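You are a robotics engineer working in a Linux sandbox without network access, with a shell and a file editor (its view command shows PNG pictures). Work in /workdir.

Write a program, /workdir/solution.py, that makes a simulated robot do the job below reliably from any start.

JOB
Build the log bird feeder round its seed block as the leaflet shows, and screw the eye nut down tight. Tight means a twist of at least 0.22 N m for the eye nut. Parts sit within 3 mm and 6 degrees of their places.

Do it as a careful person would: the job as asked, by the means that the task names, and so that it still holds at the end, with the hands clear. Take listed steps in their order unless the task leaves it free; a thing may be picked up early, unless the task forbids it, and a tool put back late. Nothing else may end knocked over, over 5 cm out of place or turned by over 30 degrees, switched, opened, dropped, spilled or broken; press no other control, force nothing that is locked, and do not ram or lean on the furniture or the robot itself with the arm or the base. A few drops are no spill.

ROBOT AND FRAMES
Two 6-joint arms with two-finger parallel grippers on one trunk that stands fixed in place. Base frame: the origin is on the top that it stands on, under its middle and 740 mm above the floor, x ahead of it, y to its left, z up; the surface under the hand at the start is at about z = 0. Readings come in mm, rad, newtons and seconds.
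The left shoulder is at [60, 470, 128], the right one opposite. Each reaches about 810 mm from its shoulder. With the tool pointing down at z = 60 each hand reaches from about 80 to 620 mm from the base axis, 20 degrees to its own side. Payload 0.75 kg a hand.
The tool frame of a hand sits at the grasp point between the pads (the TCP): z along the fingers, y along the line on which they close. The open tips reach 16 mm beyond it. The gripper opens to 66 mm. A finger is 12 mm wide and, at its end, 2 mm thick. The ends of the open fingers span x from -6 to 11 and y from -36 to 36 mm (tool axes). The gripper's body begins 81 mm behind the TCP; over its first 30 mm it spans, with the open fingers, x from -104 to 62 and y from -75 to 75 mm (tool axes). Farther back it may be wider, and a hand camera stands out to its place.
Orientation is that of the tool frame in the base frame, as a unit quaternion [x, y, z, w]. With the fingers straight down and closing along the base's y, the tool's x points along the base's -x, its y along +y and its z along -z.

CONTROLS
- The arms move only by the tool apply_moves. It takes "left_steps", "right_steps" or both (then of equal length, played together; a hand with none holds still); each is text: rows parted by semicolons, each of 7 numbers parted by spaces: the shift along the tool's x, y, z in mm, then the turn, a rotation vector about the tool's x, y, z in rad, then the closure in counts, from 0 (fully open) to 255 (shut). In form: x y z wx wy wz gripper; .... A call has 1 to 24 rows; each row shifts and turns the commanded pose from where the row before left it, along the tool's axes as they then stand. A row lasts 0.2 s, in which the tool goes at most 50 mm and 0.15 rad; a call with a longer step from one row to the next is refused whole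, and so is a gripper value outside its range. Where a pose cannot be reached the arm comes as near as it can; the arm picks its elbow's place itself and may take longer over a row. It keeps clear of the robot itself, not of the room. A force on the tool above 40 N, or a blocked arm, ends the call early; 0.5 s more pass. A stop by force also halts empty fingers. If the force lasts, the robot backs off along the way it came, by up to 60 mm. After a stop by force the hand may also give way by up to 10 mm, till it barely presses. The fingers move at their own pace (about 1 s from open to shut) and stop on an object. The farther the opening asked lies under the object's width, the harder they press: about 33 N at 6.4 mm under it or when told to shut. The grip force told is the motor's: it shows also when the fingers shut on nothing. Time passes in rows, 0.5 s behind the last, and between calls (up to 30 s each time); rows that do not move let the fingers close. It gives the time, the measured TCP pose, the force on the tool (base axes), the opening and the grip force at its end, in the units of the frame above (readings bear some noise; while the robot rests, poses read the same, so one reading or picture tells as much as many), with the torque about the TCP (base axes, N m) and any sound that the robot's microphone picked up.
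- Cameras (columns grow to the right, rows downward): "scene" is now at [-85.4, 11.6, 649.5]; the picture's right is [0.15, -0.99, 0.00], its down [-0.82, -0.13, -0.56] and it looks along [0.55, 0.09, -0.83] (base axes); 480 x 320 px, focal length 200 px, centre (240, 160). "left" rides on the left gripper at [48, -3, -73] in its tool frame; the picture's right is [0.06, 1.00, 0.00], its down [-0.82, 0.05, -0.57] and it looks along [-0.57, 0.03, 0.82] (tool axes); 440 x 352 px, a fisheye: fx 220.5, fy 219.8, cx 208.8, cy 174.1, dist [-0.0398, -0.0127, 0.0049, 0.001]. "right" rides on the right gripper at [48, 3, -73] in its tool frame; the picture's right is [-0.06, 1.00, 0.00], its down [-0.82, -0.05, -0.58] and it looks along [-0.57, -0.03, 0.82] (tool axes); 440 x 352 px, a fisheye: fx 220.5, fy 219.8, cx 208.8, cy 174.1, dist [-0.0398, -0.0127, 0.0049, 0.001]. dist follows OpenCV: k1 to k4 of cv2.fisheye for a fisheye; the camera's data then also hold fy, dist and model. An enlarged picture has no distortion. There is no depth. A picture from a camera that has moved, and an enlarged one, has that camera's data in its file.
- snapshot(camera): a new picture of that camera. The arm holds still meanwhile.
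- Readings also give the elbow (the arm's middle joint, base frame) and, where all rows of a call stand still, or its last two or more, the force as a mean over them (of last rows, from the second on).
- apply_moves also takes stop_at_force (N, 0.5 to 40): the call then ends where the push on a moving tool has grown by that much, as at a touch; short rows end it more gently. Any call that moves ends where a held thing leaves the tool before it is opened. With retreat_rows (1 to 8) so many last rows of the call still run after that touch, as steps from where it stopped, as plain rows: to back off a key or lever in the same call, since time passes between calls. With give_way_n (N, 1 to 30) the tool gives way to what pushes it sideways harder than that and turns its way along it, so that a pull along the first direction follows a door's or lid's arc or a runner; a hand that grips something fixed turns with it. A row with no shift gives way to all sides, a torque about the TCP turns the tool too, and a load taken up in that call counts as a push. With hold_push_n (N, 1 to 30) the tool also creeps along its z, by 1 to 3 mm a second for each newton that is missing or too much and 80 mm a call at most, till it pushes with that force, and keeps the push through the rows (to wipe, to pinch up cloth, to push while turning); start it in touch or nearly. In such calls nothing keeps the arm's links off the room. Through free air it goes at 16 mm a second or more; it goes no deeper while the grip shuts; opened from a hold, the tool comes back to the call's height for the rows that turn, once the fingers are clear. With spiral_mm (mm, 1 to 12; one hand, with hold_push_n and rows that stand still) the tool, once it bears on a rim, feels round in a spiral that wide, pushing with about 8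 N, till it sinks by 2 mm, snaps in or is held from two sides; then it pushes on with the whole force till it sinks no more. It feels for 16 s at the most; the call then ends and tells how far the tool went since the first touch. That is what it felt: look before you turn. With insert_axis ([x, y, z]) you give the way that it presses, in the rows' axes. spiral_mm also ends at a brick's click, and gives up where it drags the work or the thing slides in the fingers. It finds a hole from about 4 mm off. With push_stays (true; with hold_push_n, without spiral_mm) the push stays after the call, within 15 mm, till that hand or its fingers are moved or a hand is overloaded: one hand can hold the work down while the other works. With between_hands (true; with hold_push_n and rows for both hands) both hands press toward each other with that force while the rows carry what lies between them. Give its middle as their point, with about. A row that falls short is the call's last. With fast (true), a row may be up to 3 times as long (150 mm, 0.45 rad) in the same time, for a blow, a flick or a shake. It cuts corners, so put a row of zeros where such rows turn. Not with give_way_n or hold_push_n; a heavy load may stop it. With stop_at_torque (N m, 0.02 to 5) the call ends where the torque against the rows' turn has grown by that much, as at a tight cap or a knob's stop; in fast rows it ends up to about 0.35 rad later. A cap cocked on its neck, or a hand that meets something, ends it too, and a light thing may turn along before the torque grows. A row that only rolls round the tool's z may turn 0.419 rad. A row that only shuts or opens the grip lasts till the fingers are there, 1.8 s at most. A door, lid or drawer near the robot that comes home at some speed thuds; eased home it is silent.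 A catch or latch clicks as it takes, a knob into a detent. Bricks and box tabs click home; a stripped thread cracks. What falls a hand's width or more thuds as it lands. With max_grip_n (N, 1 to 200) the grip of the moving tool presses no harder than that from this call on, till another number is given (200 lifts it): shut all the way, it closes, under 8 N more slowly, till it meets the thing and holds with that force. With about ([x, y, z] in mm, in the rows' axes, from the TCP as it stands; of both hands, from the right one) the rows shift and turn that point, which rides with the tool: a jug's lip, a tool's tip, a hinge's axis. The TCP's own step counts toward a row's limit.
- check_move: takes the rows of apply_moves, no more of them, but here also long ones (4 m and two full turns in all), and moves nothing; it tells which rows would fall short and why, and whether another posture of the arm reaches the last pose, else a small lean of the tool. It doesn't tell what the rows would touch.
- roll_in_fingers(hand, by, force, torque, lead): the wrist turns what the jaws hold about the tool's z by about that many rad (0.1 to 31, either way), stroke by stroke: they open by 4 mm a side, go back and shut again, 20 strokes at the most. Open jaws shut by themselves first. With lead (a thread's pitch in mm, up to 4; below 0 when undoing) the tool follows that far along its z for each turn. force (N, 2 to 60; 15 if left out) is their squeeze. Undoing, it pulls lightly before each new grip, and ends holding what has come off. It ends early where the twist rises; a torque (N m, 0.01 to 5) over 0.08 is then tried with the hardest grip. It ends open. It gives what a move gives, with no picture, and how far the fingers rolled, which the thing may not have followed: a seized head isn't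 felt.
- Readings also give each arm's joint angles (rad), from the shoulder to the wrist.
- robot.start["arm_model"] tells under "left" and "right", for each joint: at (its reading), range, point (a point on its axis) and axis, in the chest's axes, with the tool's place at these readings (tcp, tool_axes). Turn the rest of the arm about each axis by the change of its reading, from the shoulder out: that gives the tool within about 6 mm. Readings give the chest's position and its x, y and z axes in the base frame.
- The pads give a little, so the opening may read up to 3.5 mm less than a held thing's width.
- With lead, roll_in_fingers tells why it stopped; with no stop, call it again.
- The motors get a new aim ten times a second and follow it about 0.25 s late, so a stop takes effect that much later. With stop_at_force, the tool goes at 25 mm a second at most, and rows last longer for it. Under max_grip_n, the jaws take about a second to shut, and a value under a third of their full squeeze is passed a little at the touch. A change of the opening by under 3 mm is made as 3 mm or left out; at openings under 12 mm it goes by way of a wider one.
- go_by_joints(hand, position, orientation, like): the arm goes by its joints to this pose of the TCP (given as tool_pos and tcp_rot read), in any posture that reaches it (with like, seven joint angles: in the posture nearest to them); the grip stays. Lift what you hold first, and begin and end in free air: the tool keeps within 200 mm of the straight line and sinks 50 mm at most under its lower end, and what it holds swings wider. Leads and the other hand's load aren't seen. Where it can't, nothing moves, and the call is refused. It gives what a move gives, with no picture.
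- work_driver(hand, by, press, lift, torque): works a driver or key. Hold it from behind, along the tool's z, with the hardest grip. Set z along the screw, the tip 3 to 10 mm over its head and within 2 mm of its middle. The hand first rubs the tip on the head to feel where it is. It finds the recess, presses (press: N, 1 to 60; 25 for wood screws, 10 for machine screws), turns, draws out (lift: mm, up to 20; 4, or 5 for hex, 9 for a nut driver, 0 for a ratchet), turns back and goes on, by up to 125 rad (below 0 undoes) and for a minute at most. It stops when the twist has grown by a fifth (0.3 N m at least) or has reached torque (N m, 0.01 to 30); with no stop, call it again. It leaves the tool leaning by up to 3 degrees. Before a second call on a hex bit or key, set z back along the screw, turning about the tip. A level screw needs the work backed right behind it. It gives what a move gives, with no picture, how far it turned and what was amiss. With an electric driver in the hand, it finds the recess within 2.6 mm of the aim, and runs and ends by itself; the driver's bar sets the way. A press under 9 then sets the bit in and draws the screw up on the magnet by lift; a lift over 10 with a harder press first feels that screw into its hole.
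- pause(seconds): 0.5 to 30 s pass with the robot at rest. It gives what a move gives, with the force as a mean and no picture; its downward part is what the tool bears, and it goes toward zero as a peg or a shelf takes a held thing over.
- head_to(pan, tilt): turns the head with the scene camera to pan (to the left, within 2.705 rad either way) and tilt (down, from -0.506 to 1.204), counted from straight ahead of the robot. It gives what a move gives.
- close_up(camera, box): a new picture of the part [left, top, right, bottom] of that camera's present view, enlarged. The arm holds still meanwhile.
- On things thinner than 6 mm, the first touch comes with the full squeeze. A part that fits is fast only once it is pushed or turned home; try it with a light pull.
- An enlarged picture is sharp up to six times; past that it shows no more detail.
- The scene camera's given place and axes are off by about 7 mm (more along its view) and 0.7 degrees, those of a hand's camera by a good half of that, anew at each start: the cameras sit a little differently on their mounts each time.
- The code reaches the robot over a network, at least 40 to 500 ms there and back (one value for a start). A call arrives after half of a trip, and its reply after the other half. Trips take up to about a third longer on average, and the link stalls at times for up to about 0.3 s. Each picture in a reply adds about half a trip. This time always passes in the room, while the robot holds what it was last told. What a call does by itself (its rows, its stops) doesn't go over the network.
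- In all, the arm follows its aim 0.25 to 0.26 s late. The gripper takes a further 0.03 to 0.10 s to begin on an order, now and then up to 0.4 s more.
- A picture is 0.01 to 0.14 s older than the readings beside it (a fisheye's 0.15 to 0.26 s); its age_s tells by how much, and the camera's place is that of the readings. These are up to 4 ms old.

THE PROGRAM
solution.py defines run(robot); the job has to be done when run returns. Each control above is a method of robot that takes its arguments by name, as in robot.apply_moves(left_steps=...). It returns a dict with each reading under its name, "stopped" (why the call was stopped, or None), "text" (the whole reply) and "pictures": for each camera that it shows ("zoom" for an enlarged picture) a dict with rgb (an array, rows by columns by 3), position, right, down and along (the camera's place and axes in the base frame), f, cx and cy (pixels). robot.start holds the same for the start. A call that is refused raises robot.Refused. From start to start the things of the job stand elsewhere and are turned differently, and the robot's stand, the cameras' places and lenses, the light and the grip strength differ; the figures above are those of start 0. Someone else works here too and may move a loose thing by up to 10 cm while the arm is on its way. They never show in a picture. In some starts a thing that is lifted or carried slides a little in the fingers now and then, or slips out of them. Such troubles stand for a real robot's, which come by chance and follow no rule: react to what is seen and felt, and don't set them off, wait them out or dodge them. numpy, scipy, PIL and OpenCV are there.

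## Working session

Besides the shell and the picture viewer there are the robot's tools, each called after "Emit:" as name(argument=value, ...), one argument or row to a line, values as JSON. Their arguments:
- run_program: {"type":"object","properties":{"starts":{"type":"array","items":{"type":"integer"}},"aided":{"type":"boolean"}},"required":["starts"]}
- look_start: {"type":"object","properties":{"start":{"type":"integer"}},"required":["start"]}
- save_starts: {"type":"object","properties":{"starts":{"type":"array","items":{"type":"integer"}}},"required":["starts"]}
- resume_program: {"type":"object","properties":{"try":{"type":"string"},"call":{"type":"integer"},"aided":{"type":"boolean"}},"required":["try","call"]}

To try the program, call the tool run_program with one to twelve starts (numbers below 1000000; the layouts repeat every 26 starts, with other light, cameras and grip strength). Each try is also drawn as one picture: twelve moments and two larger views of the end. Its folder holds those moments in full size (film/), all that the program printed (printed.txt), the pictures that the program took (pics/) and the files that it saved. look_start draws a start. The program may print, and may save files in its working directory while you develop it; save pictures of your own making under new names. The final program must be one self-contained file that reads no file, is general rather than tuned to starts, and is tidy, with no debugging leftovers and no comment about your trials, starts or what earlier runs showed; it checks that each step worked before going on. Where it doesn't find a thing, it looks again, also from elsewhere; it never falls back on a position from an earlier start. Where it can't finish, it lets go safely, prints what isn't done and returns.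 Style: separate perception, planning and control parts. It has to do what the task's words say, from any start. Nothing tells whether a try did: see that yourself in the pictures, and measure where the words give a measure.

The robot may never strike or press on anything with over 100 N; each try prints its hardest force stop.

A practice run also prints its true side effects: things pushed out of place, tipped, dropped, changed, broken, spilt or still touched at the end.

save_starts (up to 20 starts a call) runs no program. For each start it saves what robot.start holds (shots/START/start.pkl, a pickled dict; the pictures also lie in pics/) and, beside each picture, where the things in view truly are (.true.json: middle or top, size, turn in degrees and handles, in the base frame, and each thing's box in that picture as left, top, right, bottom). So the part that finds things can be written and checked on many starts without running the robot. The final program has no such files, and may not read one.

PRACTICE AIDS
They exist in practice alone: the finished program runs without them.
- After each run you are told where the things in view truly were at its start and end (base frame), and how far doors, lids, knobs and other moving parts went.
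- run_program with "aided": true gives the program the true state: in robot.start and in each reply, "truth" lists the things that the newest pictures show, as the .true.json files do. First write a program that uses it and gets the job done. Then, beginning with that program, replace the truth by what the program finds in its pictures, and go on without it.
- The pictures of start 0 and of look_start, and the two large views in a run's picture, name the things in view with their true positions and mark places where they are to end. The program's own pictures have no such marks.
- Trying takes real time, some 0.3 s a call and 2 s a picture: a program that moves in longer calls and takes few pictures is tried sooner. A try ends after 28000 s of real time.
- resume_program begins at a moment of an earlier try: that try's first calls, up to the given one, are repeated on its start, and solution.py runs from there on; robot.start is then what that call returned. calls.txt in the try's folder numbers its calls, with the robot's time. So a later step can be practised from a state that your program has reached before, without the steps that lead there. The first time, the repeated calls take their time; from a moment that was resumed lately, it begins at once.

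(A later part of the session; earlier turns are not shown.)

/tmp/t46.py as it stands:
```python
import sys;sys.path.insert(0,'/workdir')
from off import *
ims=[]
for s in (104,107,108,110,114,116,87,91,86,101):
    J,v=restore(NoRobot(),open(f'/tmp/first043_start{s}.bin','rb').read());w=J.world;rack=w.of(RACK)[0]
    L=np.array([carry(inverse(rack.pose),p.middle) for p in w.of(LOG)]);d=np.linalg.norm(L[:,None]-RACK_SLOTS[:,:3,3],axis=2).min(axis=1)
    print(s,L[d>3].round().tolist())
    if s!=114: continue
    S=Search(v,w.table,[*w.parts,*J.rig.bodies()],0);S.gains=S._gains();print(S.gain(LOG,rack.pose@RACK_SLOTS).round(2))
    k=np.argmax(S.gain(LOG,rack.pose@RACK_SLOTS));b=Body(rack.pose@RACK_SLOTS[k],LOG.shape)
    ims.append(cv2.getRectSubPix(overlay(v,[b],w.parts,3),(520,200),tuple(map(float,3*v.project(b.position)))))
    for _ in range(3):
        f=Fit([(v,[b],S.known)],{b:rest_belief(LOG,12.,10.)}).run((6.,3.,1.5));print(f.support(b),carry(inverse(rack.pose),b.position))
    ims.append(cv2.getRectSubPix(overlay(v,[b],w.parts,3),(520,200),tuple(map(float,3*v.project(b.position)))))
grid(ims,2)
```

```bash
cd /workdir && cat src/d_search.py src/b_tkinds.py
```

```text
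# ======================================================================================
# Perception: finding the parts
# ======================================================================================

def find_table(view):
    """The table, as the outline of the patches of mat at its level."""
    points = np.moveaxis(np.mgrid[0:800:4, -800:800:4, 0:1][..., 0], 0, -1)
    pixels = view.project(points)
    mat = (view.shows(pixels) & (view.likeness(pixels, MAT) > 0.3)).astype(np.uint8)
    patch = points[cv2.morphologyEx(mat, cv2.MORPH_OPEN, np.ones((6, 6))) > 0][:, :2]
    corners = cv2.approxPolyDP(cv2.convexHull(patch.astype(np.float32)), 6, True)[:, 0]
    return Body(np.eye(4), Backdrop([Solid(extrude(corners, 2, -2, 0), MAT)], step=40.0))


def surroundings(table):
    """The room that the arms keep out of: the furniture beside the table, and the mast of the head."""
    low, high = table.shape.low[1] - 25, table.shape.high[1] + 50
    boxes = [((0, low - 300, 0), (900, low, 230)), ((0, high, 0), (900, high + 300, 230)), ((0, -60, 0), (70, 60, 600))]
    return Body(np.eye(4), Shape([Solid(block(*box), ANY) for box in boxes], step=200.0))


def on_table(table, part):
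    return table.shape.distance(part.position[None] * (1, 1, 0))[0] < 40 + part.kind.size / 2


def rest_belief(kind, height=None, slip=6.0, swing=8.0):
    """The information about a part that lies somewhere near here, on a level top."""
    wobble = kind.wobble
    return information((slip, slip, height or min(0.05 + wobble / 2, 2.0)), (wobble, wobble, swing))


def levelling(kind, poses):
    """The rotation vector that takes a part in a pose (or in each of several) to the nearest of its ways to lie."""
    ups = kind.lyings[np.argmax(poses[..., 2, :3] @ kind.lyings[:, 2, :3].T, axis=-1), 2, :3]
    return np.cross(np.einsum('...ij,...j->...i', poses[..., :3, :3], ups), Z)


def levelled(kind, where):
    return nudge(where @ shift(*kind.centre), np.array([0, 0, 0, *levelling(kind, where)])) @ shift(*-kind.centre)


def lower(part, eye, grounds):
    """Level a part (but for the nut), and slide it along the line of sight till it rests on the grounds or on the table."""
    if part.kind is not NUT:
        part.pose = levelled(part.kind, part.pose)
    play = np.array([(x, y, 0.0) for x, y in itertools.product((-4, -2, 0, 2, 4), repeat=2)])
    for _ in range(2):
        gap = part.position[2]
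        if part.kind not in FIXTURES:
            edges = carry(part.pose, part.shape.points)
            dots = (edges[np.argsort(edges[:, 2])[:len(edges) // 2:2]] + play[:, None]).reshape(-1, 3)
            above = part.position + 1e5 * Z
            gaps = np.minimum((first_hit(grounds, above, dots - above)[0] - 1) * 1e5, dots[:, 2])
            gap = np.where(gaps > gaps.mean() - 60, gaps, np.inf).reshape(len(play), -1).min(axis=1).max()
        ray = part.position - eye
        part.pose = shift(*(ray * -gap / ray[2])) @ part.pose


def distinct(kind, poses, scores, count, spacing):
    """Indices of the poses with the best scores, of which no two put the part in nearly the same place."""
    marks = carry(poses[:, None] @ kind.alike, kind.shape.high[None])[:, :, 0]
    chosen, left = [], np.argsort(-scores)
    while len(left) and len(chosen) < count:
        chosen.append(left[0])
        left = left[np.maximum(np.linalg.norm(marks[left] - marks[left[0], 0], axis=2).min(axis=1),
                               np.linalg.norm(poses[left, :3, 3] - poses[left[0], :3, 3], axis=1)) > spacing]
    return chosen


class Silhouettes:
    """The cells of a grid that a small part covers, seen along z, in thousands of turns about its middle."""

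    CELL, SIDE, PLAY = 1.6, 32, 7

    def __init__(self, kind):
        self.turns = np.tile(np.eye(4), (6000, 1, 1))
        self.turns[:, :3, :3] = Rotation.from_quat(np.random.default_rng(0).normal(size=(6000, 4))).as_matrix()
        self.turns = self.turns @ shift(*-kind.centre)
        cells = (carry(self.turns, kind.shape.skin)[..., :2] / self.CELL + self.SIDE / 2).astype(int)
        self.masks = np.zeros((6000, self.SIDE ** 2), np.float32)
        np.put_along_axis(self.masks, cells @ (self.SIDE, 1), self.CELL ** 2, axis=1)

    def match(self, worth):
        """For each turn, the pose in which the part covers the most worth (a function of points), and that sum."""
        half = self.SIDE // 2 + self.PLAY
        patch = worth((np.moveaxis(np.mgrid[-half:half, -half:half, 0:1][..., 0], 0, -1) + (0.5, 0.5, 0)) * self.CELL)
        windows = np.lib.stride_tricks.sliding_window_view(patch, (self.SIDE, self.SIDE))
        sums = self.masks @ windows.reshape(-1, self.SIDE ** 2).T
        poses = self.turns.copy()
        poses[:, :2, 3] += (np.column_stack(np.unravel_index(sums.argmax(axis=1), windows.shape[:2])) - self.PLAY) * self.CELL
        return poses, sums.max(axis=1)


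NUT_OUTLINES = Silhouettes(NUT)


class Search:
    """Finds parts in a view, where they explain its colours better than the known bodies do."""

    PITCH = 2
    SAMPLES = 160

    def __init__(self, view, table, known, seed):
        self.view, self.table, self.known = view, table, []
        self.random = np.random.default_rng(seed)
        self.size = view.size // self.PITCH
        self.pixels = np.mgrid[:self.size[1], :self.size[0]][::-1].reshape(2, -1).T * self.PITCH
        self.rays = view.rays(self.pixels)
        self.likeness = LIKENESS[view.colour[self.pixels[:, 1], self.pixels[:, 0]]]
        self.reach, self.material = np.full(len(self.rays), np.inf), np.full(len(self.rays), ANY)
        self.speckle = self._contrast(5, 11, 0.04)
        for body in (table, *known):
            self.add(body)

    def _contrast(self, wide, blur, full):
        """How much each pixel's brightness stands out from that of a window so wide, from 0 to 1."""
        grey = self.view.rgb.mean(axis=2).astype(np.uint8)
        contrast = cv2.blur(np.abs(np.log((grey + 8.0) / (cv2.medianBlur(grey, wide) + 8.0))), (blur, blur))
        return np.minimum(contrast[self.pixels[:, 1], self.pixels[:, 0]] / full, 1)

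    def add(self, body):
        self.known.append(body)
        reach, material = first_hit([body], self.view.position, self.rays)
        closer = reach < self.reach
        self.reach[closer], self.material[closer] = reach[closer], material[closer]
        self.gains = None

    def _gains(self):
        """For each pixel and material, how much better it would explain the pixel.

        Seed is speckled; wood in the shade looks much like copper; what the leaflet shows does not count.
        """
        expected = np.where(self.material == ANY, 0.6, self.likeness[np.arange(len(self.rays)), self.material])
        gains = self.likeness - expected[:, None]
        gains[:, SEED] = self.likeness[:, SEED] * self.speckle ** 2 - expected
        gains[np.isin(self.material, (WOOD, BOARD, RED, SEED)), COPPER] *= 0.45
        gains[self.material == PAPER] = 0
        return gains

    def gain(self, kind, poses):
        """For each pose, how much better such a part there would explain the colours (-1 to 1)."""
        shape, few = kind.looks, slice(self.SAMPLES * (4 if kind in FIXTURES else 1))
        points = carry(poses, shape.skin[few])
        toward = self.view.position - points
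        distance = np.linalg.norm(toward, axis=-1)
        weight = np.maximum(np.sum(toward * (shape.skin_normals[few] @ np.swapaxes(poses[:, :3, :3], 1, 2)), axis=-1), 0)
        pixels = self.view.project(points)
        cell = np.clip(pixels / self.PITCH + 0.5, 0, self.size - 1).astype(int) @ (1, self.size[0])
        seen = self.view.shows(pixels) & (distance < self.reach[cell] + (0 if kind in FIXTURES else 25))
        return np.sum(self.gains[cell, shape.skin_materials[few]] * weight * seen, axis=1) / (weight.sum(axis=1) + 1e-9)

    def guesses(self, kind, rest, tries=5000, keep=60):
        """The best few poses of a part that lies in this way: random guesses, bred toward more gain."""
        shape, random = kind.looks, self.random
        merit = np.maximum(self.gains[:, np.unique(shape.skin_materials)].max(axis=1) - 0.2, 0) ** 2
        merit = merit * (self.material != ANY) + 1e-9
        picks = random.choice(len(merit), tries, p=merit / merit.sum())
        pixels, poses = self.pixels[picks], np.tile(rest, (tries, 1, 1))
        if kind not in FIXTURES:
            behind = self.view.position[2] + self.rays[picks, 2] * np.minimum(self.reach[picks], 1e4)
            poses[:, 2, 3] += np.where(np.arange(tries) % 3, 10, np.clip(behind, 0, 200))
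        poses[:, :3] = about(2, random.uniform(0, 2 * np.pi, tries)) @ poses[:, :3]
        spots = np.einsum('nij,nj->ni', poses[:, :3, :3], random.choice(shape.skin, tries)) + poses[:, :3, 3]
        poses[:, :3, 3] += self.view.on_level(pixels, spots[:, 2:]) - spots
        size = kind.size
        for spread in (1.0, 0.6, 0.35, 0.2, 0.1):
            poses = self._best(kind, poses, keep, size * spread / 8)[0]
            young = np.repeat(poses, 16, axis=0)
            young[:, :3, :3] = about(2, random.normal(size=len(young)) * 25 * DEG * spread) @ young[:, :3, :3]
            young[:, :2, 3] += random.normal(size=(len(young), 2)) * size / 8 * spread
            poses = np.vstack([poses, young])
            keep = keep * 3 // 4
        return self._best(kind, poses, 6, size / 6)

    def _best(self, kind, poses, count, spacing):
        gain = self.gain(kind, poses)
        chosen = distinct(kind, poses, gain, count, spacing)
        return poses[chosen], gain[chosen]

    def _steel(self):
        """A picture of how much each pixel looks like steel on bare ground: it glints, and it mirrors the warm room."""
        scale = self.view.focal[0] / (1.2 * self.view.position[2])
        colour = cv2.GaussianBlur(self.view.rgb, (0, 0), max(0.5 * scale, 0.8))[self.pixels[:, 1], self.pixels[:, 0]] + 8
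        redness = np.log(colour[:, 0] / colour[:, 1]).reshape(self.size[::-1])
        disc = cv2.getStructuringElement(cv2.MORPH_ELLIPSE, (int(26 * scale / self.PITCH) | 1,) * 2)
        on_tray = redness.ravel()[self.material == TRAY]
        ground = np.maximum(cv2.morphologyEx(redness, cv2.MORPH_OPEN, disc), np.percentile(on_tray, 30) if len(on_tray) else -1)
        warmth = np.clip((redness - ground) / 0.06 - 0.3, 0, 1)
        grey = self.likeness[:, [STEEL, TRAY, MAT, BLACK]].max(axis=1)
        glint = (grey * self._contrast(int(26 * scale) | 1, 1, 0.25)).reshape(warmth.shape)
        plain, bare = (cv2.erode(np.isin(self.material, materials).astype(np.uint8).reshape(warmth.shape), np.ones((7, 7)))
                       for materials in ((TRAY, MAT), (TRAY, MAT, BOARD)))
        wooden = CHANCE[self.view.colour[self.pixels[:, 1], self.pixels[:, 0]]][:, [WOOD, SEED]].sum(axis=1).reshape(warmth.shape)
        return (np.where(plain, 1 - (1 - warmth) * (1 - 0.4 * glint), glint * bare) * (1 - wooden)).astype(np.float32)

    def _nut_guesses(self, steel, spot):
        """Poses in which the nut's silhouette covers the most steel round a spot: some at rest, some leaning; and that area."""
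        frame = pose(spot, axes_from(spot - self.view.position, X))
        poses, covered = NUT_OUTLINES.match(lambda cells: steel(carry(frame, cells)) - 0.3)
        poses = frame @ poses
        lean = np.linalg.norm(levelling(NUT, poses), axis=1)
        fits = covered > max(60, covered.max() / 2)
        resting, leaning = (poses[kept][distinct(NUT, poses[kept], covered[kept], 9, 9.0)]
                            for kept in (fits & (lean < 0.3), fits & (lean > 0.3) & (lean < 0.7)))
        guesses = [*(levelled(NUT, where) for where in resting), *leaning]
        lowered = [shift(*(frame[:3, 2] * (8 - carry(guess, NUT.dots)[:, 2].min()) / frame[2, 2])) @ guess for guess in guesses]
        return lowered, covered.max()

    def _find_nut(self):
        """The nut, which may lean in any way: at one of the largest spots of steel, in the turn whose edges suit best."""
        view, picture = self.view, self._steel()

        def steel(points):
            pixels = view.project(points)
            return view.sample(picture, pixels / self.PITCH) * view.shows(pixels)

        points = np.moveaxis(np.mgrid[240:800:2, -700:700:2, 20:21][..., 0], 0, -1)
        distance = np.linalg.norm(points - view.position, axis=-1)
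        areas = cv2.GaussianBlur(steel(points) ** 2 * (view.position[2] - 20) / distance * (distance < 2 * view.focal[0]), (0, 0), 5)
        best, support, least = None, 0.0, areas.max() / 2
        for _ in range(3):
            spot = points.reshape(-1, 3)[np.argmax(areas)]
            guesses, covered = self._nut_guesses(steel, spot) if areas.max() > least else ([], 0)
            areas[np.linalg.norm(points - spot, axis=-1) < 40] = 0
            if guesses:
                nut = Part(NUT, guesses[0])
                share = best_fit([(view, [nut], self.known)], nut, guesses, rest_belief(NUT, 6.0, 10.0))[0]
                nut.mix_ups = [inverse(nut.pose) @ guess for guess in guesses]
                on_tray = any(body.shape is PARTS_TRAY.shape and apart(body.pose, nut.pose)[0] < 190 for body in self.known)
                merit = share + covered / 800 - (0.1 if on_tray else 0.25)
                best, support = max((best, support), (nut, merit), key=lambda option: option[1])
        return best, support

    def find(self, kind):
        """The likeliest further part of this kind, and the share of its outline that the view bears out."""
        if kind is NUT:
            return self._find_nut()
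        if self.gains is None:
            self.gains = self._gains()
        guesses = [guess for rest in kind.rests for guess in zip(*self.guesses(kind, rest))]
        for rack in (body for body in self.known if body.shape is RACK.shape and kind is LOG):
            guesses += zip(rack.pose @ RACK_SLOTS, self.gain(kind, rack.pose @ RACK_SLOTS) * 1.1)
        guesses.sort(key=lambda guess: -guess[1])
        best, merit, support = None, 0.0, 0.0
        for where, gain in guesses:
            if gain < max(0.1, 0.6 * guesses[0][1]) or support > 0.85:
                break
            body = Body(where, kind.looks)
            fit = Fit([(self.view, [body], self.known)], {body: rest_belief(kind, 12.0, 10.0)})
            fit.run((12.0, 6.0, 3.0, 1.5)[kind not in FIXTURES:])
            share, gain = weighed(fit.support(body)), self.gain(kind, body.pose[None])[0]
            part = Part(kind, body.pose)
            if on_table(self.table, part) and gain > 0.1 and share * gain ** 0.5 > merit:
                best, merit, support = part, share * gain ** 0.5, share
        return best, support


class World:
    """What is known of the things on the table. It is stale when something is not where it was."""

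    def __init__(self):
        self.table, self.room, self.parts, self.stale = None, None, [], False
        self.last_seen, self.searches = {}, 0

    def of(self, *kinds):
        return [part for part in self.parts if part.kind in kinds]

    def loose(self, *kinds):
        """The parts that still lie about."""
        return [part for part in self.of(*kinds or KINDS) if part.parent is None and part.kind not in FIXTURES]

    def lacks(self, kind):
        return len(self.of(kind)) < kind.count

    @property
    def floor(self):
        return next(iter(self.of(FLOOR)), None)

    def feeder(self):
        """The floor, and the parts that sit on it."""
        return [self.floor] + [part for part in self.parts if part.parent is self.floor]

    def on_seat(self, kind, seat):
        return [part for part in self.of(kind) if part.parent is self.floor and apart(part.local, seat)[0] < 14]

    def open_steps(self):
        """The steps that have empty seats: each a kind of part and those seats."""
        steps = [(kind, [seat for seat in seats if not self.on_seat(kind, seat)]) for kind, seats in STEPS]
        return [step for step in steps if step[1]]

    def doubt_top(self):
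        """Cast doubt on the parts of the last step that has been begun."""
        layers = [[part for seat in seats for part in self.on_seat(kind, seat)] for kind, seats in STEPS]
        for part in next((layer for layer in layers[::-1] if layer), ()):
            part.sure = False

    def forget(self, part):
        self.last_seen[part.kind] = part.middle
        self.parts.remove(part)

    def discover(self, view, kinds, blockers, bars):
        """Add and return the lacking parts of these kinds that the view shows; the bars are ever lower shares of outline.

        Bits of other things look like the nut, so it comes last and has to meet the first bar.
        """
        count = len(self.parts)
        rounds = [(bar, [kind for kind in kinds if kind is not NUT]) for bar in bars] + [(bars[0], [NUT] * (NUT in kinds))]
        for bar, sought in rounds:
            lacking = [kind for kind in sought if self.lacks(kind)]
            self.searches += 1
            search = lacking and Search(view, self.table, [*self.parts, *blockers], self.searches)
            for kind in lacking:
                while self.lacks(kind):
                    part, support = search.find(kind)
                    if support < bar:
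                        break
                    search.add(part)
                    self.parts.append(part)
        return self.parts[count:]


# ======================================================================================
# The kinds of parts: where they belong, how they can lie, and how they can be held
# ======================================================================================

TIPS = {side: fingertip_shape(side) for side in (-1, 1)}
ROOTS = {side: finger_root_shape(side) for side in (-1, 1)}
PALM, LIMB = palm_shape(), limb_shape()
PAD_X = 3.3
FULL_OPENING = 66.0


def grasp(point, pitch, flip, depth, yaw=0.0, roll=0.0):
    """A tool pose that closes along y on a point, leaning toward +x by pitch.

    The fingertips reach depth beyond the point. With flip 0 the camera is on the upper side.
    """
    return (shift(*point) @ turn(Z, yaw) @ turn(X, roll) @ turn(Y, 180 + pitch) @ turn(Z, flip)
            @ shift(x=-PAD_X, z=depth - TIP_Z))


class Kind:
    """What all parts of one kind share.

    count: how many there are; rests: the ways it can lie, and wobble: by how many degrees they
    may be off; alike: the turns that leave it looking the same; seated: those that its seat
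    allows; grasps: rows of tool pose, width between the fingers and cost; squeeze: the grip force;
    mouth: the height at which the rod enters it; drop: from how high over its place it is let go;
    looks: the shape that it is recognised by; mix_ups: the turns that are hard to tell from afar;
    bar: the share of its outline that a picture has to bear out where it is expected.
    """

    def __init__(self, name, shape, count=1, rests=(), wobble=0.05, alike=(np.eye(4),), seated=None,
                 grasps=(), squeeze=20.0, mouth=None, drop=0.0, looks=None, mix_ups=(), bar=0.45):
        self.name, self.shape, self.count, self.wobble, self.squeeze = name, shape, count, wobble, squeeze
        self.mouth, self.drop, self.looks, self.mix_ups, self.bar = mouth, drop, looks or shape, mix_ups, bar
        self.rests = np.array([shift(z=-carry(rest, shape.corners)[:, 2].min()) @ rest for rest in rests] or [np.eye(4)])
        self.alike = np.array(alike)
        self.lyings = (self.rests[:, None] @ self.alike).reshape(-1, 4, 4)
        self.seated = self.alike if seated is None else np.array(seated)
        self.tools, self.widths, self.costs = (np.array([row[k] for row in grasps]) for k in range(3))
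        self.centre, self.size = (shape.low + shape.high) / 2, np.max(shape.high - shape.low)
        self.dots = shape.dots(np.clip(self.size / 14, 4, 10))


def spins(count):
    return [turn(Z, 360 * k / count) for k in range(count)]


def either_way_up(turns):
    return turns + [t @ turn(X, 180) for t in turns]


def log_grasps():
    return [(grasp((along, 0, 0), pitch, flip, depth, roll=roll), 22.0,
             (along / 32) ** 2 + (roll / 25) ** 2 + (pitch / 50) ** 2 + (9 - depth) / 4)
            for along in (0, 12, 22, 30, 60) for pitch in (-30, -15, 0, 15, 25, 32, 39, 46, 54)
            for roll in (-50, -40, -30, -20, -10, 0, 10, 20, 30, 40, 50) for flip in (0, 180) for depth in (5, 8)]


def gable_grasps():
    by_faces = [(grasp((along, 0, 25 - 0.2 * along), pitch, flip, 7), 12.0, (along / 20) ** 2 + (pitch / 50) ** 2)
                for along in (0, 12, 24) for pitch in range(-60, 61, 6) for flip in (0, 180)]
    by_peak = [(grasp((0, 0, 19.5), pitch, flip, 3, roll=roll), 60.0, 4.0 + (pitch / 20) ** 2)
               for roll in (-90, -84, 84, 90) for pitch in range(-30, 31, 10) for flip in (0, 180)]
    return by_faces + by_peak


def seed_grasps():
    return [(grasp((0, 0, height), pitch, flip, depth), 54.0, ((pitch - 60) / 30) ** 2 + (9 - depth) / 4 + height / 40)
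            for height in (0, 12, 24) for pitch in range(42, 91, 6) for flip in (0, 180) for depth in (5, 9)]


def roof_grasps():
    return [(grasp((along, 0, -10), pitch, flip, 6), 22.0, (along / 25) ** 2 + (pitch / 60) ** 2)
            for along in (0, 12, 24, 40) for pitch in range(24, 85, 6) for flip in (0, 180)]


def collar_grasps():
    """By the rim, with the fingertips reaching past it."""
    from_above = [(shift(x=-2.5) @ grasp((0, 0, 5 * np.sin(pitch * DEG) - 3.5), pitch, flip, 0), 27.0, ((pitch - 30) / 20) ** 2)
                  for pitch in range(20, 56, 5) for flip in (0, 180)]
    from_below = [(grasp((0, 0, 2), pitch, flip, 2), 27.0, 3.0) for pitch in (150, 165, 180) for flip in (0, 180)]
    return from_above + from_below


def collar_pinches():
    """By the cone, where the collar stands on a flat top."""
    return np.array([shift(x=-4) @ grasp((0, 0, 5 * np.sin(pitch * DEG) + 3), pitch, flip, 0)
                     for pitch in range(10, 41, 5) for flip in (0, 180)])


def nut_grasps():
    by_boss = [(grasp((0, 0, 4.5), pitch, flip, depth, yaw=yaw), 18.0, 0.5 + (6 - depth) / 3 + (max(pitch - 85, 0) / 25) ** 2)
               for yaw in (-90, 90) for pitch in range(70, 131, 6) for flip in (0, 180) for depth in (3, 6)]
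    by_ring = [(grasp((0, 0, RING_Z), pitch, flip, depth), 7.0, ((pitch - 35) / 30) ** 2 + (10 - depth) / 8)
               for pitch in range(20, 71, 5) for flip in (0, 180) for depth in (0, 10)]
    return by_boss + by_ring


UPRIGHT = np.eye(4)
FLOOR = Kind('floor', floor_shape(), alike=spins(2))
RACK = Kind('log rack', rack_shape(), alike=spins(2), looks=rack_shape(loaded=True))
PARTS_TRAY = Kind('tray', tray_shape())
LEAFLET = Kind('leaflet', leaflet_shape())
SEED_BLOCK = Kind('seed block', seed_shape(), 1, [UPRIGHT, turn(X, 90)], 4.0, either_way_up(spins(36)),
                  grasps=seed_grasps(), squeeze=12.0, mouth=-SEED_HALF)
LOG = Kind('log', log_shape(), 10, [UPRIGHT], 3.0, either_way_up(spins(2)), grasps=log_grasps(),
           mix_ups=[turn(X, angle) for angle in range(15, 180, 15)])
GABLE = Kind('gable', gable_shape(), 2, [UPRIGHT, turn(X, 96)], 5.0, spins(2), grasps=gable_grasps())
ROOF = Kind('roof', roof_shape(), 1, [UPRIGHT], 5.0, spins(2), grasps=roof_grasps(), squeeze=30.0, mouth=-RIDGE_H)
COLLAR = Kind('collar', collar_shape(), 1, [UPRIGHT, turn(X, 180), turn(X, 108.4)], 4.0, spins(36), grasps=collar_grasps(),
              squeeze=15.0, mouth=0.0, drop=8.0, mix_ups=[shift(z=COLLAR_H) @ turn(X, 180)])
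NUT = Kind('eye nut', nut_shape(), 1, [UPRIGHT, turn(X, 100)], 10.0, spins(2), seated=spins(60), grasps=nut_grasps(),
           squeeze=30.0, mouth=0.0, bar=0.25)
KINDS = (LEAFLET, RACK, FLOOR, GABLE, ROOF, PARTS_TRAY, SEED_BLOCK, LOG, COLLAR, NUT)
FIXTURES = (LEAFLET, FLOOR, PARTS_TRAY, RACK)


def assembly():
    """The leaflet's steps: each a kind of part and its seats in the floor's frame."""
    steps = [(SEED_BLOCK, [shift(z=FLOOR_TOP + SEED_HALF + 1)])]
    for layer in range(1, 7):
        height = SILL_Z + 2 * NOTCH_FLAT * layer
        seats = [turn(Z, 90 * (layer % 2)) @ shift(0, side * NOTCH_AT, height) for side in (-1, 1)]
        steps.append((LOG if layer < 6 else GABLE, seats))
    ridge = height + GABLE_TOP + 23.0
    return steps + [(ROOF, [shift(z=ridge) @ turn(Z, 90)]), (COLLAR, [shift(z=ridge)]), (NUT, [shift(z=ROD_TOP)])]


STEPS = assembly()
NUT_DOWN = STEPS[-2][1][0][2, 3] + COLLAR_H
```

```bash
cd /workdir && cat mock.py mockall.sh build.py; cat t46.py; cat exp/dbg.py
```

```text
"""dry run of planning+control on true layouts with a perfect arm and no vision: mock.py LAYOUTS"""
import dev,traceback
from dev import *
from layouts import layout
class Robot:
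    class Refused(Exception): pass
    def __init__(s,n):
        s.start=pickle.load(open(f'/workdir/shots/{n}/start.pkl','rb'))
        s.link={h:Linkage(s.start['arm_model'][h],s.start['chest position']) for h in('left','right')}
        s.q={h:np.array(s.start[h+'_joint angles'])[Linkage.REAL] for h in s.link};s.op={h:66. for h in s.link}
        s.aim={h:s.link[h].tool(s.q[h]) for h in s.link};s.rows=0;s.calls=0
    def reply(s):
        r={'stopped':None};s.calls+=1
        for h in s.link:
            q=np.zeros(7);q[Linkage.REAL]=s.q[h];r[h+'_joint angles']=q;r[h+'_opening']=s.op[h];r[h+'_torque']=[0,0,0.4+(s.strokes>3)]
        return r
    strokes=0
    def go_by_joints(s,hand,position,orientation,like):
        s.aim[hand]=pose(position,Rotation.from_quat(orientation).as_matrix());s.q[hand]=s.link[hand].postures(s.aim[hand])[0];return s.reply()
    def apply_moves(s,max_grip_n=None,**k):
        (key,rows),=k.items();h=key.split('_')[0]
        for row in rows.split(';'):
            v=np.array(row.split(),float);s.aim[h]=s.aim[h]@pose(v[:3],rotation(v[3:6]));s.rows+=1
        s.q[h]=s.link[h].postures(s.aim[h])[0]
        s.op[h]=66*(1-v[6]/255) if v[6]<255 else s.width[h]-1.5
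        return s.reply()
dev.Play.commands=lambda s,start,p:p
dev.Play.learn=lambda *a:None
dev.Play.sag=np.zeros(6)
def look(s,arm,target=None,**k):
    arm.drift.covariance*=0.01;return 1.0
Eyes.look=look;Eyes.survey=lambda s:setattr(s.world,'stale',False)
_close=Hands.close_on
def close_on(s,grip,*a,**k): s.rig.robot.width[grip.arm.side]=grip.width;return _close(s,grip,*a,**k)
Hands.close_on=close_on
def explore(s,arm,kind,place):
    for p in s.world.loose(kind):
        if np.linalg.norm(p.middle-place)<30: p.sure=True
Eyes.explore=explore
_dip=Arm.dip
Arm.dip=lambda s,d:_dip(s,d if d>-7.9 or d<-8.1 else 0)
NOTE=[]
def note(cls,name,f):
    old=getattr(cls,name)
    def new(s,*a,**k):
        r=old(s,*a,**k);NOTE.append(f(r,s,*a));return r
    setattr(cls,name,new)
note(Hands,'hand_over',lambda r,s,a,p,g:'H'+g.arm.held.kind.name[:3])
note(Hands,'put_down',lambda *a:'PUT')
note(Hands,'watch',lambda r,s,*a:'watch(%s)'%(r and '%s slant %.0f az %.0f d %.0f'%(r.side[0],np.degrees(np.arccos(unit(r.camera.position-carry(s.world.floor.pose,130*Z))[2])),heading(r.camera.position-s.world.floor.position),np.linalg.norm(r.camera.position-carry(s.world.floor.pose,130*Z)))))
note(Hands,'view',lambda r,s,place,d,part=None:'v%s%.1f'%(part and part.kind.name[:1],np.linalg.norm(r.camera.position-place)/d) if r else 'NOVIEW')
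_stroke=Hands.stroke
def stroke(s,nut): s.rig.robot.strokes+=1;_stroke(s,nut);return s.rig.robot.strokes>4
Hands.stroke=stroke
def make(n):
    rb=Robot(n);rb.width={};J=Job(rb);w=J.world;w.parts=layout(n)
    w.table=Body(np.eye(4),Backdrop([Solid(block((100,-596,-2),(695,628,0)),MAT)],step=40.));w.room=surroundings(w.table)
    tray=w.of(PARTS_TRAY)[0]
    if w.lacks(COLLAR): w.parts.append(Part(COLLAR,tray.pose@shift(88,-60,TRAY_TOP)))
    if w.lacks(NUT): w.parts.append(Part(NUT,tray.pose@shift(88,20,TRAY_TOP)@turn(Z,n*50)@NUT.rests[1]))
    for p in w.of(LOG,GABLE,ROOF): p.sure=p.pose[2,2]>0.9 and p.position[2]>RAIL_TOP+5
    for arm in J.rig.arms: arm.renew_aim(J.hands.rest_pose(arm))
    return J
if __name__=='__main__':
  for n in map(int,sys.argv[1:]):
    t=time.time();J=make(n);NOTE.clear();dev.print=lambda x:NOTE.append('OK' if 'is built' in x else 'FAIL' if 'Not done' in x else '['+x[9:32]+'@%d]'%J.stage())
    try: J.work();J.finish()
    except Exception: traceback.print_exc()
    G=[(k,len(list(g))) for k,g in itertools.groupby(x for x in NOTE if not x.startswith(('v','watch(l','watch(r')))]
    print(n,' '.join(k+('*%d'%c)*(c>1) for k,c in G)[:150],'| cpu %.0f'%(time.time()-t),flush=True)
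export OMP_NUM_THREADS=1 OPENBLAS_NUM_THREADS=1; cd /workdir
(timeout 570 python3 mock.py $(seq 0 2 25) > /tmp/mA.txt 2>&1 & timeout 570 python3 mock.py $(seq 1 2 25) > /tmp/mB.txt 2>&1; wait); cat /tmp/mA.txt /tmp/mB.txt | sort -n
"""build.py [test files | checkpoint.bin]: concatenate src (and test files that override run) into solution.py"""
import glob,sys,base64
src=''.join(open(f).read() for f in sorted(glob.glob('/workdir/src/*.py')))
for f in sys.argv[1:]: src+='\n\n'+(open(f).read() if f.endswith('.py') else 'CHECKPOINT=%r\n'%base64.b64encode(open(f,'rb').read()))
open('/workdir/solution.py','w').write(src.rstrip()+'\n')
compile(src,'solution.py','exec')
from off import *
import sys
run,cp=sys.argv[1:3]
J,_=thaw(run,cp);nut=J.world.of(NUT)[0];arms=J.rig.arms
space=Space([b for b in J.hands.obstacles() if b is not nut])
print(P6(nut.pose))
tools = np.array([half @ grasp((0, 0, RING_Z), pitch, flip, 12) for half in spins(2) for pitch in range(45, 76, 5) for flip in (0, 180)])
angles=np.arange(0,181,6)
at = (np.array([nut.pose @ turn(Z, -angle) for angle in angles])[:, None] @ tools).reshape(-1, 4, 4)
for arm in arms:
    c=(stance_costs(arm.link, np.array([at, at @ shift(z=-BACK_OFF)]), 22.0, space) + blindness(at) / 4).reshape(len(angles),-1)
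    q=arm.link.postures(at)[0].reshape(len(angles),-1,6);rate=np.abs(np.diff(q,axis=0)).max(axis=2)
    for k in range(len(tools)):
        if np.isfinite(c[:,k]).any(): print(arm.side[0],k//14,45+5*(k%14//2),k%2,''.join('.' if not np.isfinite(x) else str(min(int(x),9)) for x in c[:,k]),''.join('.' if not np.isfinite(x) else str(min(int(r*10),9)) for x,r in zip(c[:,k],rate[:,k])))
g,s=plan_stroke(arms,nut,space);print(g.arm.side,g.cost,s)
import pickle,time,traceback,io,zlib,base64,sys,builtins
np.set_printoptions(precision=1,suppress=True,linewidth=250)
DBG=dict(rec='',n=0,calls=0,t=0,t0=time.time(),truth={},job=None,floor=None)
def log(*a):
    with open('log.txt','a') as f: builtins.print(*a,file=f)
def print(*a):
    builtins.print('c%d'%DBG['calls'],*a);log('PRINT c%d'%DBG['calls'],*a)
    if sys.exc_info()[0] and not isinstance(sys.exc_info()[1],Trouble): log(traceback.format_exc())
def P6(p): return np.r_[p[:3,3],Rotation.from_matrix(p[:3,:3]).as_euler('ZYX',degrees=True)]
def D6(a,b): return offset(a,b)*[1,1,1,57.3,57.3,57.3]
def overlay(view,bodies,blockers=(),S=2):
    im=cv2.resize(view.rgb[:,:,::-1].clip(0,255).astype(np.uint8),None,fx=S,fy=S,interpolation=cv2.INTER_CUBIC)
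    tr=Trace(view,list(bodies),[*bodies,*[b for b in blockers if b not in bodies]])
    if len(tr.local):
        tr.scan(3);e,m=tr.match(tr.points(),1.2)
        for p,a,s,mm in zip(tr.pixels,tr.across,tr.span,m):
            t=a[::-1]*(1,-1)*s*0.25
            cv2.line(im,tuple((((p-t+.5)*S-.5)*16).astype(int)),tuple((((p+t+.5)*S-.5)*16).astype(int)),(255,255,0) if mm>0.4 else (255,0,255),1,cv2.LINE_AA,4)
    return im
TNAME={'floor':'feeder floor','log':'notched log','gable':'gable','seed block':'seed block','roof':'feeder roof','collar':'copper collar','eye nut':'eye nut'}
def true_of(part):
    """my error against the truth, both relative to the floor"""
    w=DBG['job'].world;f=DBG['floor']
    if f is None or part.kind.name not in TNAME: return ''
    yaw=heading(w.floor.pose[:3,0]);ty=yaw+wrapped(f['yaw']-yaw,90)
    into=w.floor.pose@inverse(shift(*f['centre'][:2])@turn(Z,ty))
    T=[(np.linalg.norm(carry(into,t['centre'])-part.middle),k,t) for k,t in enumerate(DBG['truth']) if t['name']==TNAME[part.kind.name]]
    if not T: return 'T none'
    t=min(T)[2];my=heading(part.pose[:3,0])+(90 if part.kind is ROOF else 0)
    return 'Terr %s yaw %.0f tilt %.0f/%s'%(part.middle-carry(into,t['centre']),wrapped(my-yaw-t['yaw']+ty,180),tilt_of(part.pose[:3,2]),t.get('tilt'))
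def wrap(cls,name,before=None,after=None):
    old=getattr(cls,name)
    def new(self,*a,**k):
        if before: before(self,*a,**k)
        r=old(self,*a,**k)
        if after: after(r,self,*a,**k)
        return r
    setattr(cls,name,new)
_look=Eyes.look
def look(self,arm,target=None,**k):
    DBG['n']+=1;n=DBG['n'];_run=Fit.run;last=[]
    open('look_%03d.bin'%n,'wb').write(freeze(DBG['job'],(arm,target,k)))
    def run(f,s):
        _run(f,s)
        if not last:
            seen=list(dict.fromkeys(p for _,B,_ in f.sights for p in B));f.txt='share %.2f/%d'%f.support(*seen)
            f.txt+=''.join(' %.2f/%d'%f.support(p) for p in (target,arm.held) if p in seen)
            f.views=[(v,B,bl) for v,B,bl in f.sights if B]
        last.append(f);return f
    Fit.run=run;before=arm.drift.hand(arm.joints);held=arm.held and arm.held.local;fl=self.world.floor.pose;tp=target and target.pose;DBG['rec']=''
    try: return _look(self,arm,target,**k)
    finally:
        Fit.run=_run;f=last[0] if last else None
        for i,(v,B,bl) in enumerate(f.views if f else ()):
            cv2.imwrite(f'L{n:03d}_{i}.jpg',overlay(v,B+(arm.tips if v.parent is arm.camera else []),bl,1.5),[cv2.IMWRITE_JPEG_QUALITY,85])
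        log(f"  L{n} c{DBG['calls']} {arm.side[0]}",f and f.txt,'hand',D6(arm.hand.pose,before),*(['held',D6(arm.held.local,held)] if held is not None else []),
            *(['tgt',D6(target.pose,tp)] if target else []),'fl',D6(self.world.floor.pose,fl)[[0,1,5]],true_of(target or arm.held) if target or arm.held else '',DBG['rec'])
Eyes.look=look
_slide=best_slide
def best_slide(view,bodies,*a):
    r=_slide(view,bodies,*a);DBG['rec']=DBG.get('rec','')+' slide %.2f'%r[1]+(str(D6(r[0],bodies[0].pose)) if r[1]>0.05 else '');return r
_bestfit=best_fit
def best_fit(s,part,starts,*b):
    p=part.pose;r=_bestfit(s,part,starts,*b);DBG['rec']+=' BEST %s %.2f'%(D6(part.pose,p),r[0]);return r
_call=Rig.call
def call(self,c,**k):
    r=_call(self,c,**k);DBG['calls']+=1;DBG['t']=r.get('t',DBG['t']);DBG['last']=r
    if r.get('pictures') and 'truth' in r and (c=='snapshot' or not DBG['truth']): DBG['truth']=r['truth']
    for t in r.get('truth',()) if c in('snapshot','close_up') else ():
        if t['name']=='feeder floor': DBG['floor']=t
    with open('replies.pkl','ab') as f: pickle.dump((DBG['calls'],c,k,{a:b for a,b in r.items() if a!='pictures' and (a!='truth' or c in('snapshot','close_up'))}),f)
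    if r['stopped'] or any(w in r['text'].lower() for w in ('sound','short','thud','click','crack')): log('  !!',DBG['calls'],c,r['stopped'],'|',' / '.join(l for l in r['text'].split('\n') if not l.startswith(('left','right','t:','chest','head p','stopped','truth')))[:300])
    return r
Rig.call=call
wrap(Arm,'squeeze',after=lambda r,s,f:log('  grip',s.side,s.opening,DBG['last'][s.side+'_finger_force']))
def show(w):
    log(' | '.join(p.kind.name[-4:]+'?'*(not p.sure)+str(P6(p.pose).round(0).astype(int).tolist()).replace(', ',',') for p in w.parts if p.parent is None))
_pano=Eyes._panorama
def pano(self): DBG['pano']=_pano(self);return DBG['pano']
Eyes._panorama=pano
def surveyed(r,s):
    show(s.world);v=DBG['pano'];cv2.imwrite('S%04d.jpg'%DBG['calls'],overlay(v,[p for p in s.world.parts],s.blockers(v),1),[cv2.IMWRITE_JPEG_QUALITY,85])
def presurvey(s): log('survey c',DBG['calls']);open('survey_%04d.bin'%DBG['calls'],'wb').write(freeze(DBG['job'],None))
wrap(Eyes,'first_survey',after=surveyed);wrap(Eyes,'survey',presurvey,surveyed)
def preexplore(s,arm,kind,place): log('explore',kind.name,place,arm.side,P6(arm.hand.pose));open('explore_%04d.bin'%DBG['calls'],'wb').write(freeze(DBG['job'],(arm,kind,place)))
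wrap(Eyes,'explore',preexplore,lambda r,s,arm,kind,place:log('  ->',[(P6(p.pose),p.sure) for p in s.world.loose(kind) if np.linalg.norm(p.middle-place)<100 or kind.count==1]))
wrap(Eyes,'judge',after=lambda r,s,arm,p:log('    judged',p.kind.name,p.sure,'%.2f'%r[0],D6(r[1],p.local),true_seat(p)))
def true_seat(p): return 'SEAT '+true_of(p)
wrap(Hands,'take',lambda s,g:log('take',g.part.kind.name,'cost %.1f'%g.cost,g.arm.side,P6(g.part.pose),P6(g.part.pose@g.tool),'w',g.width))
wrap(Hands,'hand_over',lambda s,a,p,g:log('hand-over',P6(p),'cost %.1f'%g.cost,'w',g.width))
wrap(Hands,'put_down',lambda s,a,p:log('put down',P6(p)))
wrap(Hands,'perch',lambda s,c:log('perch',P6(c.pose)))
wrap(Hands,'watch',after=lambda r,s,*a:log('watch',r and P6(r.camera.pose)))
wrap(Hands,'sight_rod',after=lambda r,s,*a:log('  sighted',[(p.kind.name,P6(p.local)) for p in s.world.feeder() if p.kind in (ROOF,COLLAR)]))
_dip=Arm.dip
def dip(s,d):
    p=s.hand.position;_dip(s,d);log('    dip %.1f moved'%d,s.hand.position-p)
Arm.dip=dip
wrap(Job,'make_room',lambda s,p:log('make room',p.kind.name))
wrap(Hands,'misfit',after=lambda r,s,*a:log('    misfit',sys._getframe(2).f_code.co_name,np.round(r,1).tolist()))
wrap(Job,'check',lambda s,p:log('check',p.kind.name))
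TW=[]
wrap(TwistGauge,'twist',after=lambda r,*a:TW.append(round(float(r),2)))
def stroked(r,s,nut): log('stroke',TW,'z %.1f'%nut.local[2,3],'floor',P6(s.world.floor.pose)[[0,1,3]],[(t['centre'],t['yaw']) for t in DBG['truth'] if t['name'] in('eye nut','feeder floor')]);TW.clear()
wrap(Hands,'stroke',after=stroked)
def _names():
    d={}
    for k,v in list(globals().items()):
        if isinstance(v,(type,Kind,Shape)) and getattr(v,'__module__',__name__)==__name__: d[k]=v
        if isinstance(v,Kind): d[k+'.shape']=v.shape
    for s in (-1,1): d[f'TIPS{s}']=TIPS[s];d[f'ROOTS{s}']=ROOTS[s]
    return d
def freeze(J,extra):
    ids={id(v):k for k,v in _names().items()};ids[id(J.rig.robot)]='robot'
    for b in [*J.world.parts,*J.rig.bodies(),J.world.room]:
        if b and b.stamp is not None: ids[id(b.stamp)]='none'
    for a in ('rgb','smooth','colour'):
        if getattr(J.eyes.wide,a,None) is not None: ids[id(getattr(J.eyes.wide,a))]='none'
    class P(pickle.Pickler):
        def persistent_id(s,o): return ids.get(id(o))
    f=io.BytesIO();P(f).dump((J,extra,{k:DBG[k] for k in ('n','calls','t','floor')}));return zlib.compress(f.getvalue(),1)
def restore(robot,blob=None):
    names=_names();names['robot']=robot;names['none']=None
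    class U(pickle.Unpickler):
        def persistent_load(s,k): return names[k]
    J,extra,d=U(io.BytesIO(zlib.decompress(blob or base64.b64decode(CHECKPOINT)))).load();DBG.update(d);DBG['job']=J
    if not hasattr(J.world,'room'): J.world.room=surroundings(J.world.table)
    return J,extra
def checkpoint(J):
    if J.world.floor: open('cp_%d.bin'%DBG['calls'],'wb').write(freeze(J,None))
    log('CP',DBG['calls'],'stage',J.stage(),'try',J.tries[J.stage()],'t',round(DBG['t']),'real',round(time.time()-DBG['t0']))
    if DBG.get('stop') and DBG['stop'](J): raise SystemExit
wrap(Job,'advance',checkpoint)
def run(robot):
    if 'CHECKPOINT' in globals(): job=restore(robot)[0];job.tries[job.stage()]-=1
    else: job=Job(robot)
    DBG['job']=job
    try: job.work()
    except SystemExit: pass
    except Exception: log(traceback.format_exc());builtins.print(traceback.format_exc()[-600:])
    try: job.finish()
    except Exception: log(traceback.format_exc());builtins.print(traceback.format_exc()[-600:])
    print('t',round(DBG['t']),'real',round(time.time()-DBG['t0']))
```

```bash
cd /workdir && python3 build.py exp/dbg.py && cat dev.py off.py | head -80; ls runs/044_start86/cp_* | tail -30 | xargs -n1 basename | tr '\n' ' '; QUIET=1 timeout 200 python3 t46.py 044_start86 cp_628 | tail -30;  QUIET=1 timeout 200 python3 t46.py 044_start86 cp_727 | tail -1
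```

```text
"""development loader: exec the src modules into one namespace"""
import glob,os,json,pickle,sys,time
_src=''.join(open(f).read() for f in sorted(glob.glob('/workdir/src/*.py')))
open('/tmp/all_src.py','w').write(_src)
exec(compile(_src,'/tmp/all_src.py','exec'))
np.set_printoptions(precision=2,suppress=True,linewidth=220)
def load_pic(path):
    d=json.load(open(path.replace('.png','.json')))
    d={k:(np.array(v) if isinstance(v,list) else v) for k,v in d.items()}
    d['rgb']=cv2.imread(path)[:,:,::-1].copy()
    return d
def grid(ims,cols,out='/workdir/m.png'):
    h=max(i.shape[0] for i in ims);w=max(i.shape[1] for i in ims)
    M=np.zeros((h*((len(ims)+cols-1)//cols),w*cols,3),np.uint8)
    for k,i in enumerate(ims): M[k//cols*h:k//cols*h+i.shape[0],k%cols*w:k%cols*w+i.shape[1]]=i
    cv2.imwrite(out,M)
def overlay(view,bodies,blockers=(),S=2,crop=None):
    im=cv2.resize(view.rgb[:,:,::-1].clip(0,255).astype(np.uint8),None,fx=S,fy=S,interpolation=cv2.INTER_CUBIC)
    tr=Trace(view,list(bodies),[*bodies,*[b for b in blockers if b not in bodies]])
    if len(tr.local):
        tr.scan(3)
        e,m=tr.match(tr.points(),1.2)
        for p,a,s,mm in zip(tr.pixels,tr.across,tr.span,m):
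            t=a[::-1]*(1,-1)*s*0.25
            c=(255,255,0) if mm>0.4 else (255,0,255)
            cv2.line(im,tuple((((p-t+.5)*S-.5)*16).astype(int)),tuple((((p+t+.5)*S-.5)*16).astype(int)),c,1,cv2.LINE_AA,4)
    if crop is not None: im=im[int(crop[1]*S):int(crop[3]*S),int(crop[0]*S):int(crop[2]*S)]
    return im
def P6(p): return np.r_[p[:3,3],Rotation.from_matrix(p[:3,:3]).as_euler('ZYX',degrees=True)]
"""offline loader with the debug layer: from off import *"""
import glob,os,json,sys
_src=''.join(open(f).read() for f in sorted(glob.glob('/workdir/src/*.py')))+'\n'+open('/workdir/exp/dbg.py').read()
open('/tmp/all_src.py','w').write(_src)
os.makedirs('/tmp/off',exist_ok=True);os.chdir('/tmp/off')
exec(compile(_src,'/tmp/all_src.py','exec'))
import builtins
print=builtins.print
def log(*a):
    if not QUIET: builtins.print(*a)
QUIET=os.environ.get("QUIET")
class NoRobot:
    class Refused(Exception): pass
def thaw(run,name,robot=None):
    return restore(robot or NoRobot(),open(f'/workdir/runs/{run}/{name}.bin','rb').read())
def grid(ims,cols,out='/workdir/m.png'):
    h=max(i.shape[0] for i in ims);w=max(i.shape[1] for i in ims)
    M=np.zeros((h*((len(ims)+cols-1)//cols),w*cols,3),np.uint8)
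    for k,i in enumerate(ims): M[k//cols*h:k//cols*h+i.shape[0],k%cols*w:k%cols*w+i.shape[1]]=i
    cv2.imwrite(out,M)
def load_pic(path):
    d=json.load(open(path.replace('.png','.json')))
    d={k:(np.array(v) if isinstance(v,list) else v) for k,v in d.items()}
    d['rgb']=cv2.imread(path)[:,:,::-1].copy()
    return d
def replies(run):
    f=open(f'/workdir/runs/{run}/replies.pkl','rb');out={}
    while True:
        try: n,c,k,r=pickle.load(f)
        except EOFError: return out
        out[n]=(c,k,r)
class Replay(NoRobot):
    """serves the recorded replies after call n"""
    def __init__(s,run,n=0):
        s.run,s.n,s.R=run,n,replies(run)
        pics=sorted((int(os.path.basename(p).split('_')[0]),p) for p in glob.glob(f'/workdir/runs/{run}/pics/*.png'))
        calls=[n for n,(c,k,r) in s.R.items() if c in('snapshot','close_up')]
        s.P=dict(zip(calls,[p for n,p in pics if n]))
    def __getattr__(s,name):
        if name.startswith('_'): raise AttributeError(name)
        def f(**k):
            s.n+=1;c,kk,r=s.R[s.n];assert c==name,(s.n,c,name)
            r=dict(r);r['pictures']={p.split('_')[-1][:-4]:load_pic(p) for p in [s.P.get(s.n)] if p}
            return r
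        return f
def replay(run,name):
    rb=Replay(run);J,extra=thaw(run,name,rb);rb.n=DBG['calls'];return J,extra
cp_297.bin cp_316.bin cp_335.bin cp_376.bin cp_402.bin cp_438.bin cp_481.bin cp_550.bin cp_611.bin cp_628.bin cp_649.bin cp_662.bin cp_674.bin cp_688.bin cp_710.bin cp_727.bin cp_740.bin cp_742.bin cp_773.bin cp_793.bin cp_812.bin cp_832.bin cp_851.bin cp_872.bin cp_891.bin cp_911.bin cp_932.bin cp_953.bin cp_972.bin cp_994.bin l 1 70 1 .............11111001...2000000 .............11111111...111111
l 1 75 0 ..............40000002.20000000 ..............11111137.3211111
l 1 75 1 .............444341113..1111000 .............111111137..111111
r 0 50 0 .............................21 .............................1
r 0 50 1 ..............................1 ..............................
r 0 55 0 .............................10 .............................1
r 0 55 1 .............................10 .............................1
r 0 60 0 ............................100 ............................11
r 0 60 1 ............................210 ............................21
r 0 65 0 ............................000 ............................11
r 0 65 1 ............................100 ............................11
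r 0 70 0 ...........................1000 ...........................211
r 0 70 1 ...........................2100 ...........................211
r 0 75 0 ...........................1000 ...........................211
r 0 75 1 ...........................2100 ...........................211
r 1 45 0 .10001..00012.................. .11111..11113.................
r 1 45 1 .21000000011................... .11111111111..................
r 1 50 0 100000.2000005................. 111112.2111113................
r 1 50 1 1000000000001.................. 1111122111111.................
r 1 55 0 000000.1000000................. 111122.2111112................
r 1 55 1 00000000000003................. 11112222111112................
r 1 60 0 000000.0000000................. 111123.3211111................
r 1 60 1 00000000000000................. 11112332211111................
r 1 65 0 000001.2000000................. 111135.3111111................
r 1 65 1 000002.2100000................. 111135.3211111................
r 1 70 0 00001...100002................. 11111...111111................
r 1 70 1 00001...200011................. 11112...111111................
r 1 75 0 00001...10002.................. 11112...11111.................
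r 1 75 1 00012...21114.................. 11112...11111.................
right 3.520506560723721 72
right 5.426200583768564 48
```

```bash
cd /workdir && sed -i 's/d if d>-7.9 or d<-8.1 else 0/d if d>-13.9 or d<-14.1 else 0/' mock.py && bash mockall.sh
```

```text
0 Hlog*2 Hgab OK | cpu 26
1 Hlog Heye OK | cpu 23
2 Hlog*2 Heye OK | cpu 26
3 Hlog*2 OK | cpu 26
4 Hlog*2 OK | cpu 26
5 Hlog*2 Hgab OK | cpu 28
6 Hlog*2 OK | cpu 25
7 Hroo OK | cpu 24
8 Hlog*3 Heye OK | cpu 29
9 Hroo Heye OK | cpu 25
10 Hlog*2 OK | cpu 27
11 Hlog*3 OK | cpu 29
12 Hlog OK | cpu 23
13 Hlog*2 OK | cpu 24
14 Hlog*2 OK | cpu 24
15 Hroo Heye OK | cpu 22
16 Hlog*2 OK | cpu 29
17 Hlog*2 OK | cpu 28
18 Hlog*2 OK | cpu 24
19 Hroo OK | cpu 24
20 Hlog OK | cpu 25
21 Hlog*2 Hgab OK | cpu 30
22 Hlog*2 OK | cpu 28
23 Hlog*3 OK | cpu 30
24 Hlog*2 Heye OK | cpu 30
25 Hlog*2 OK | cpu 29
```

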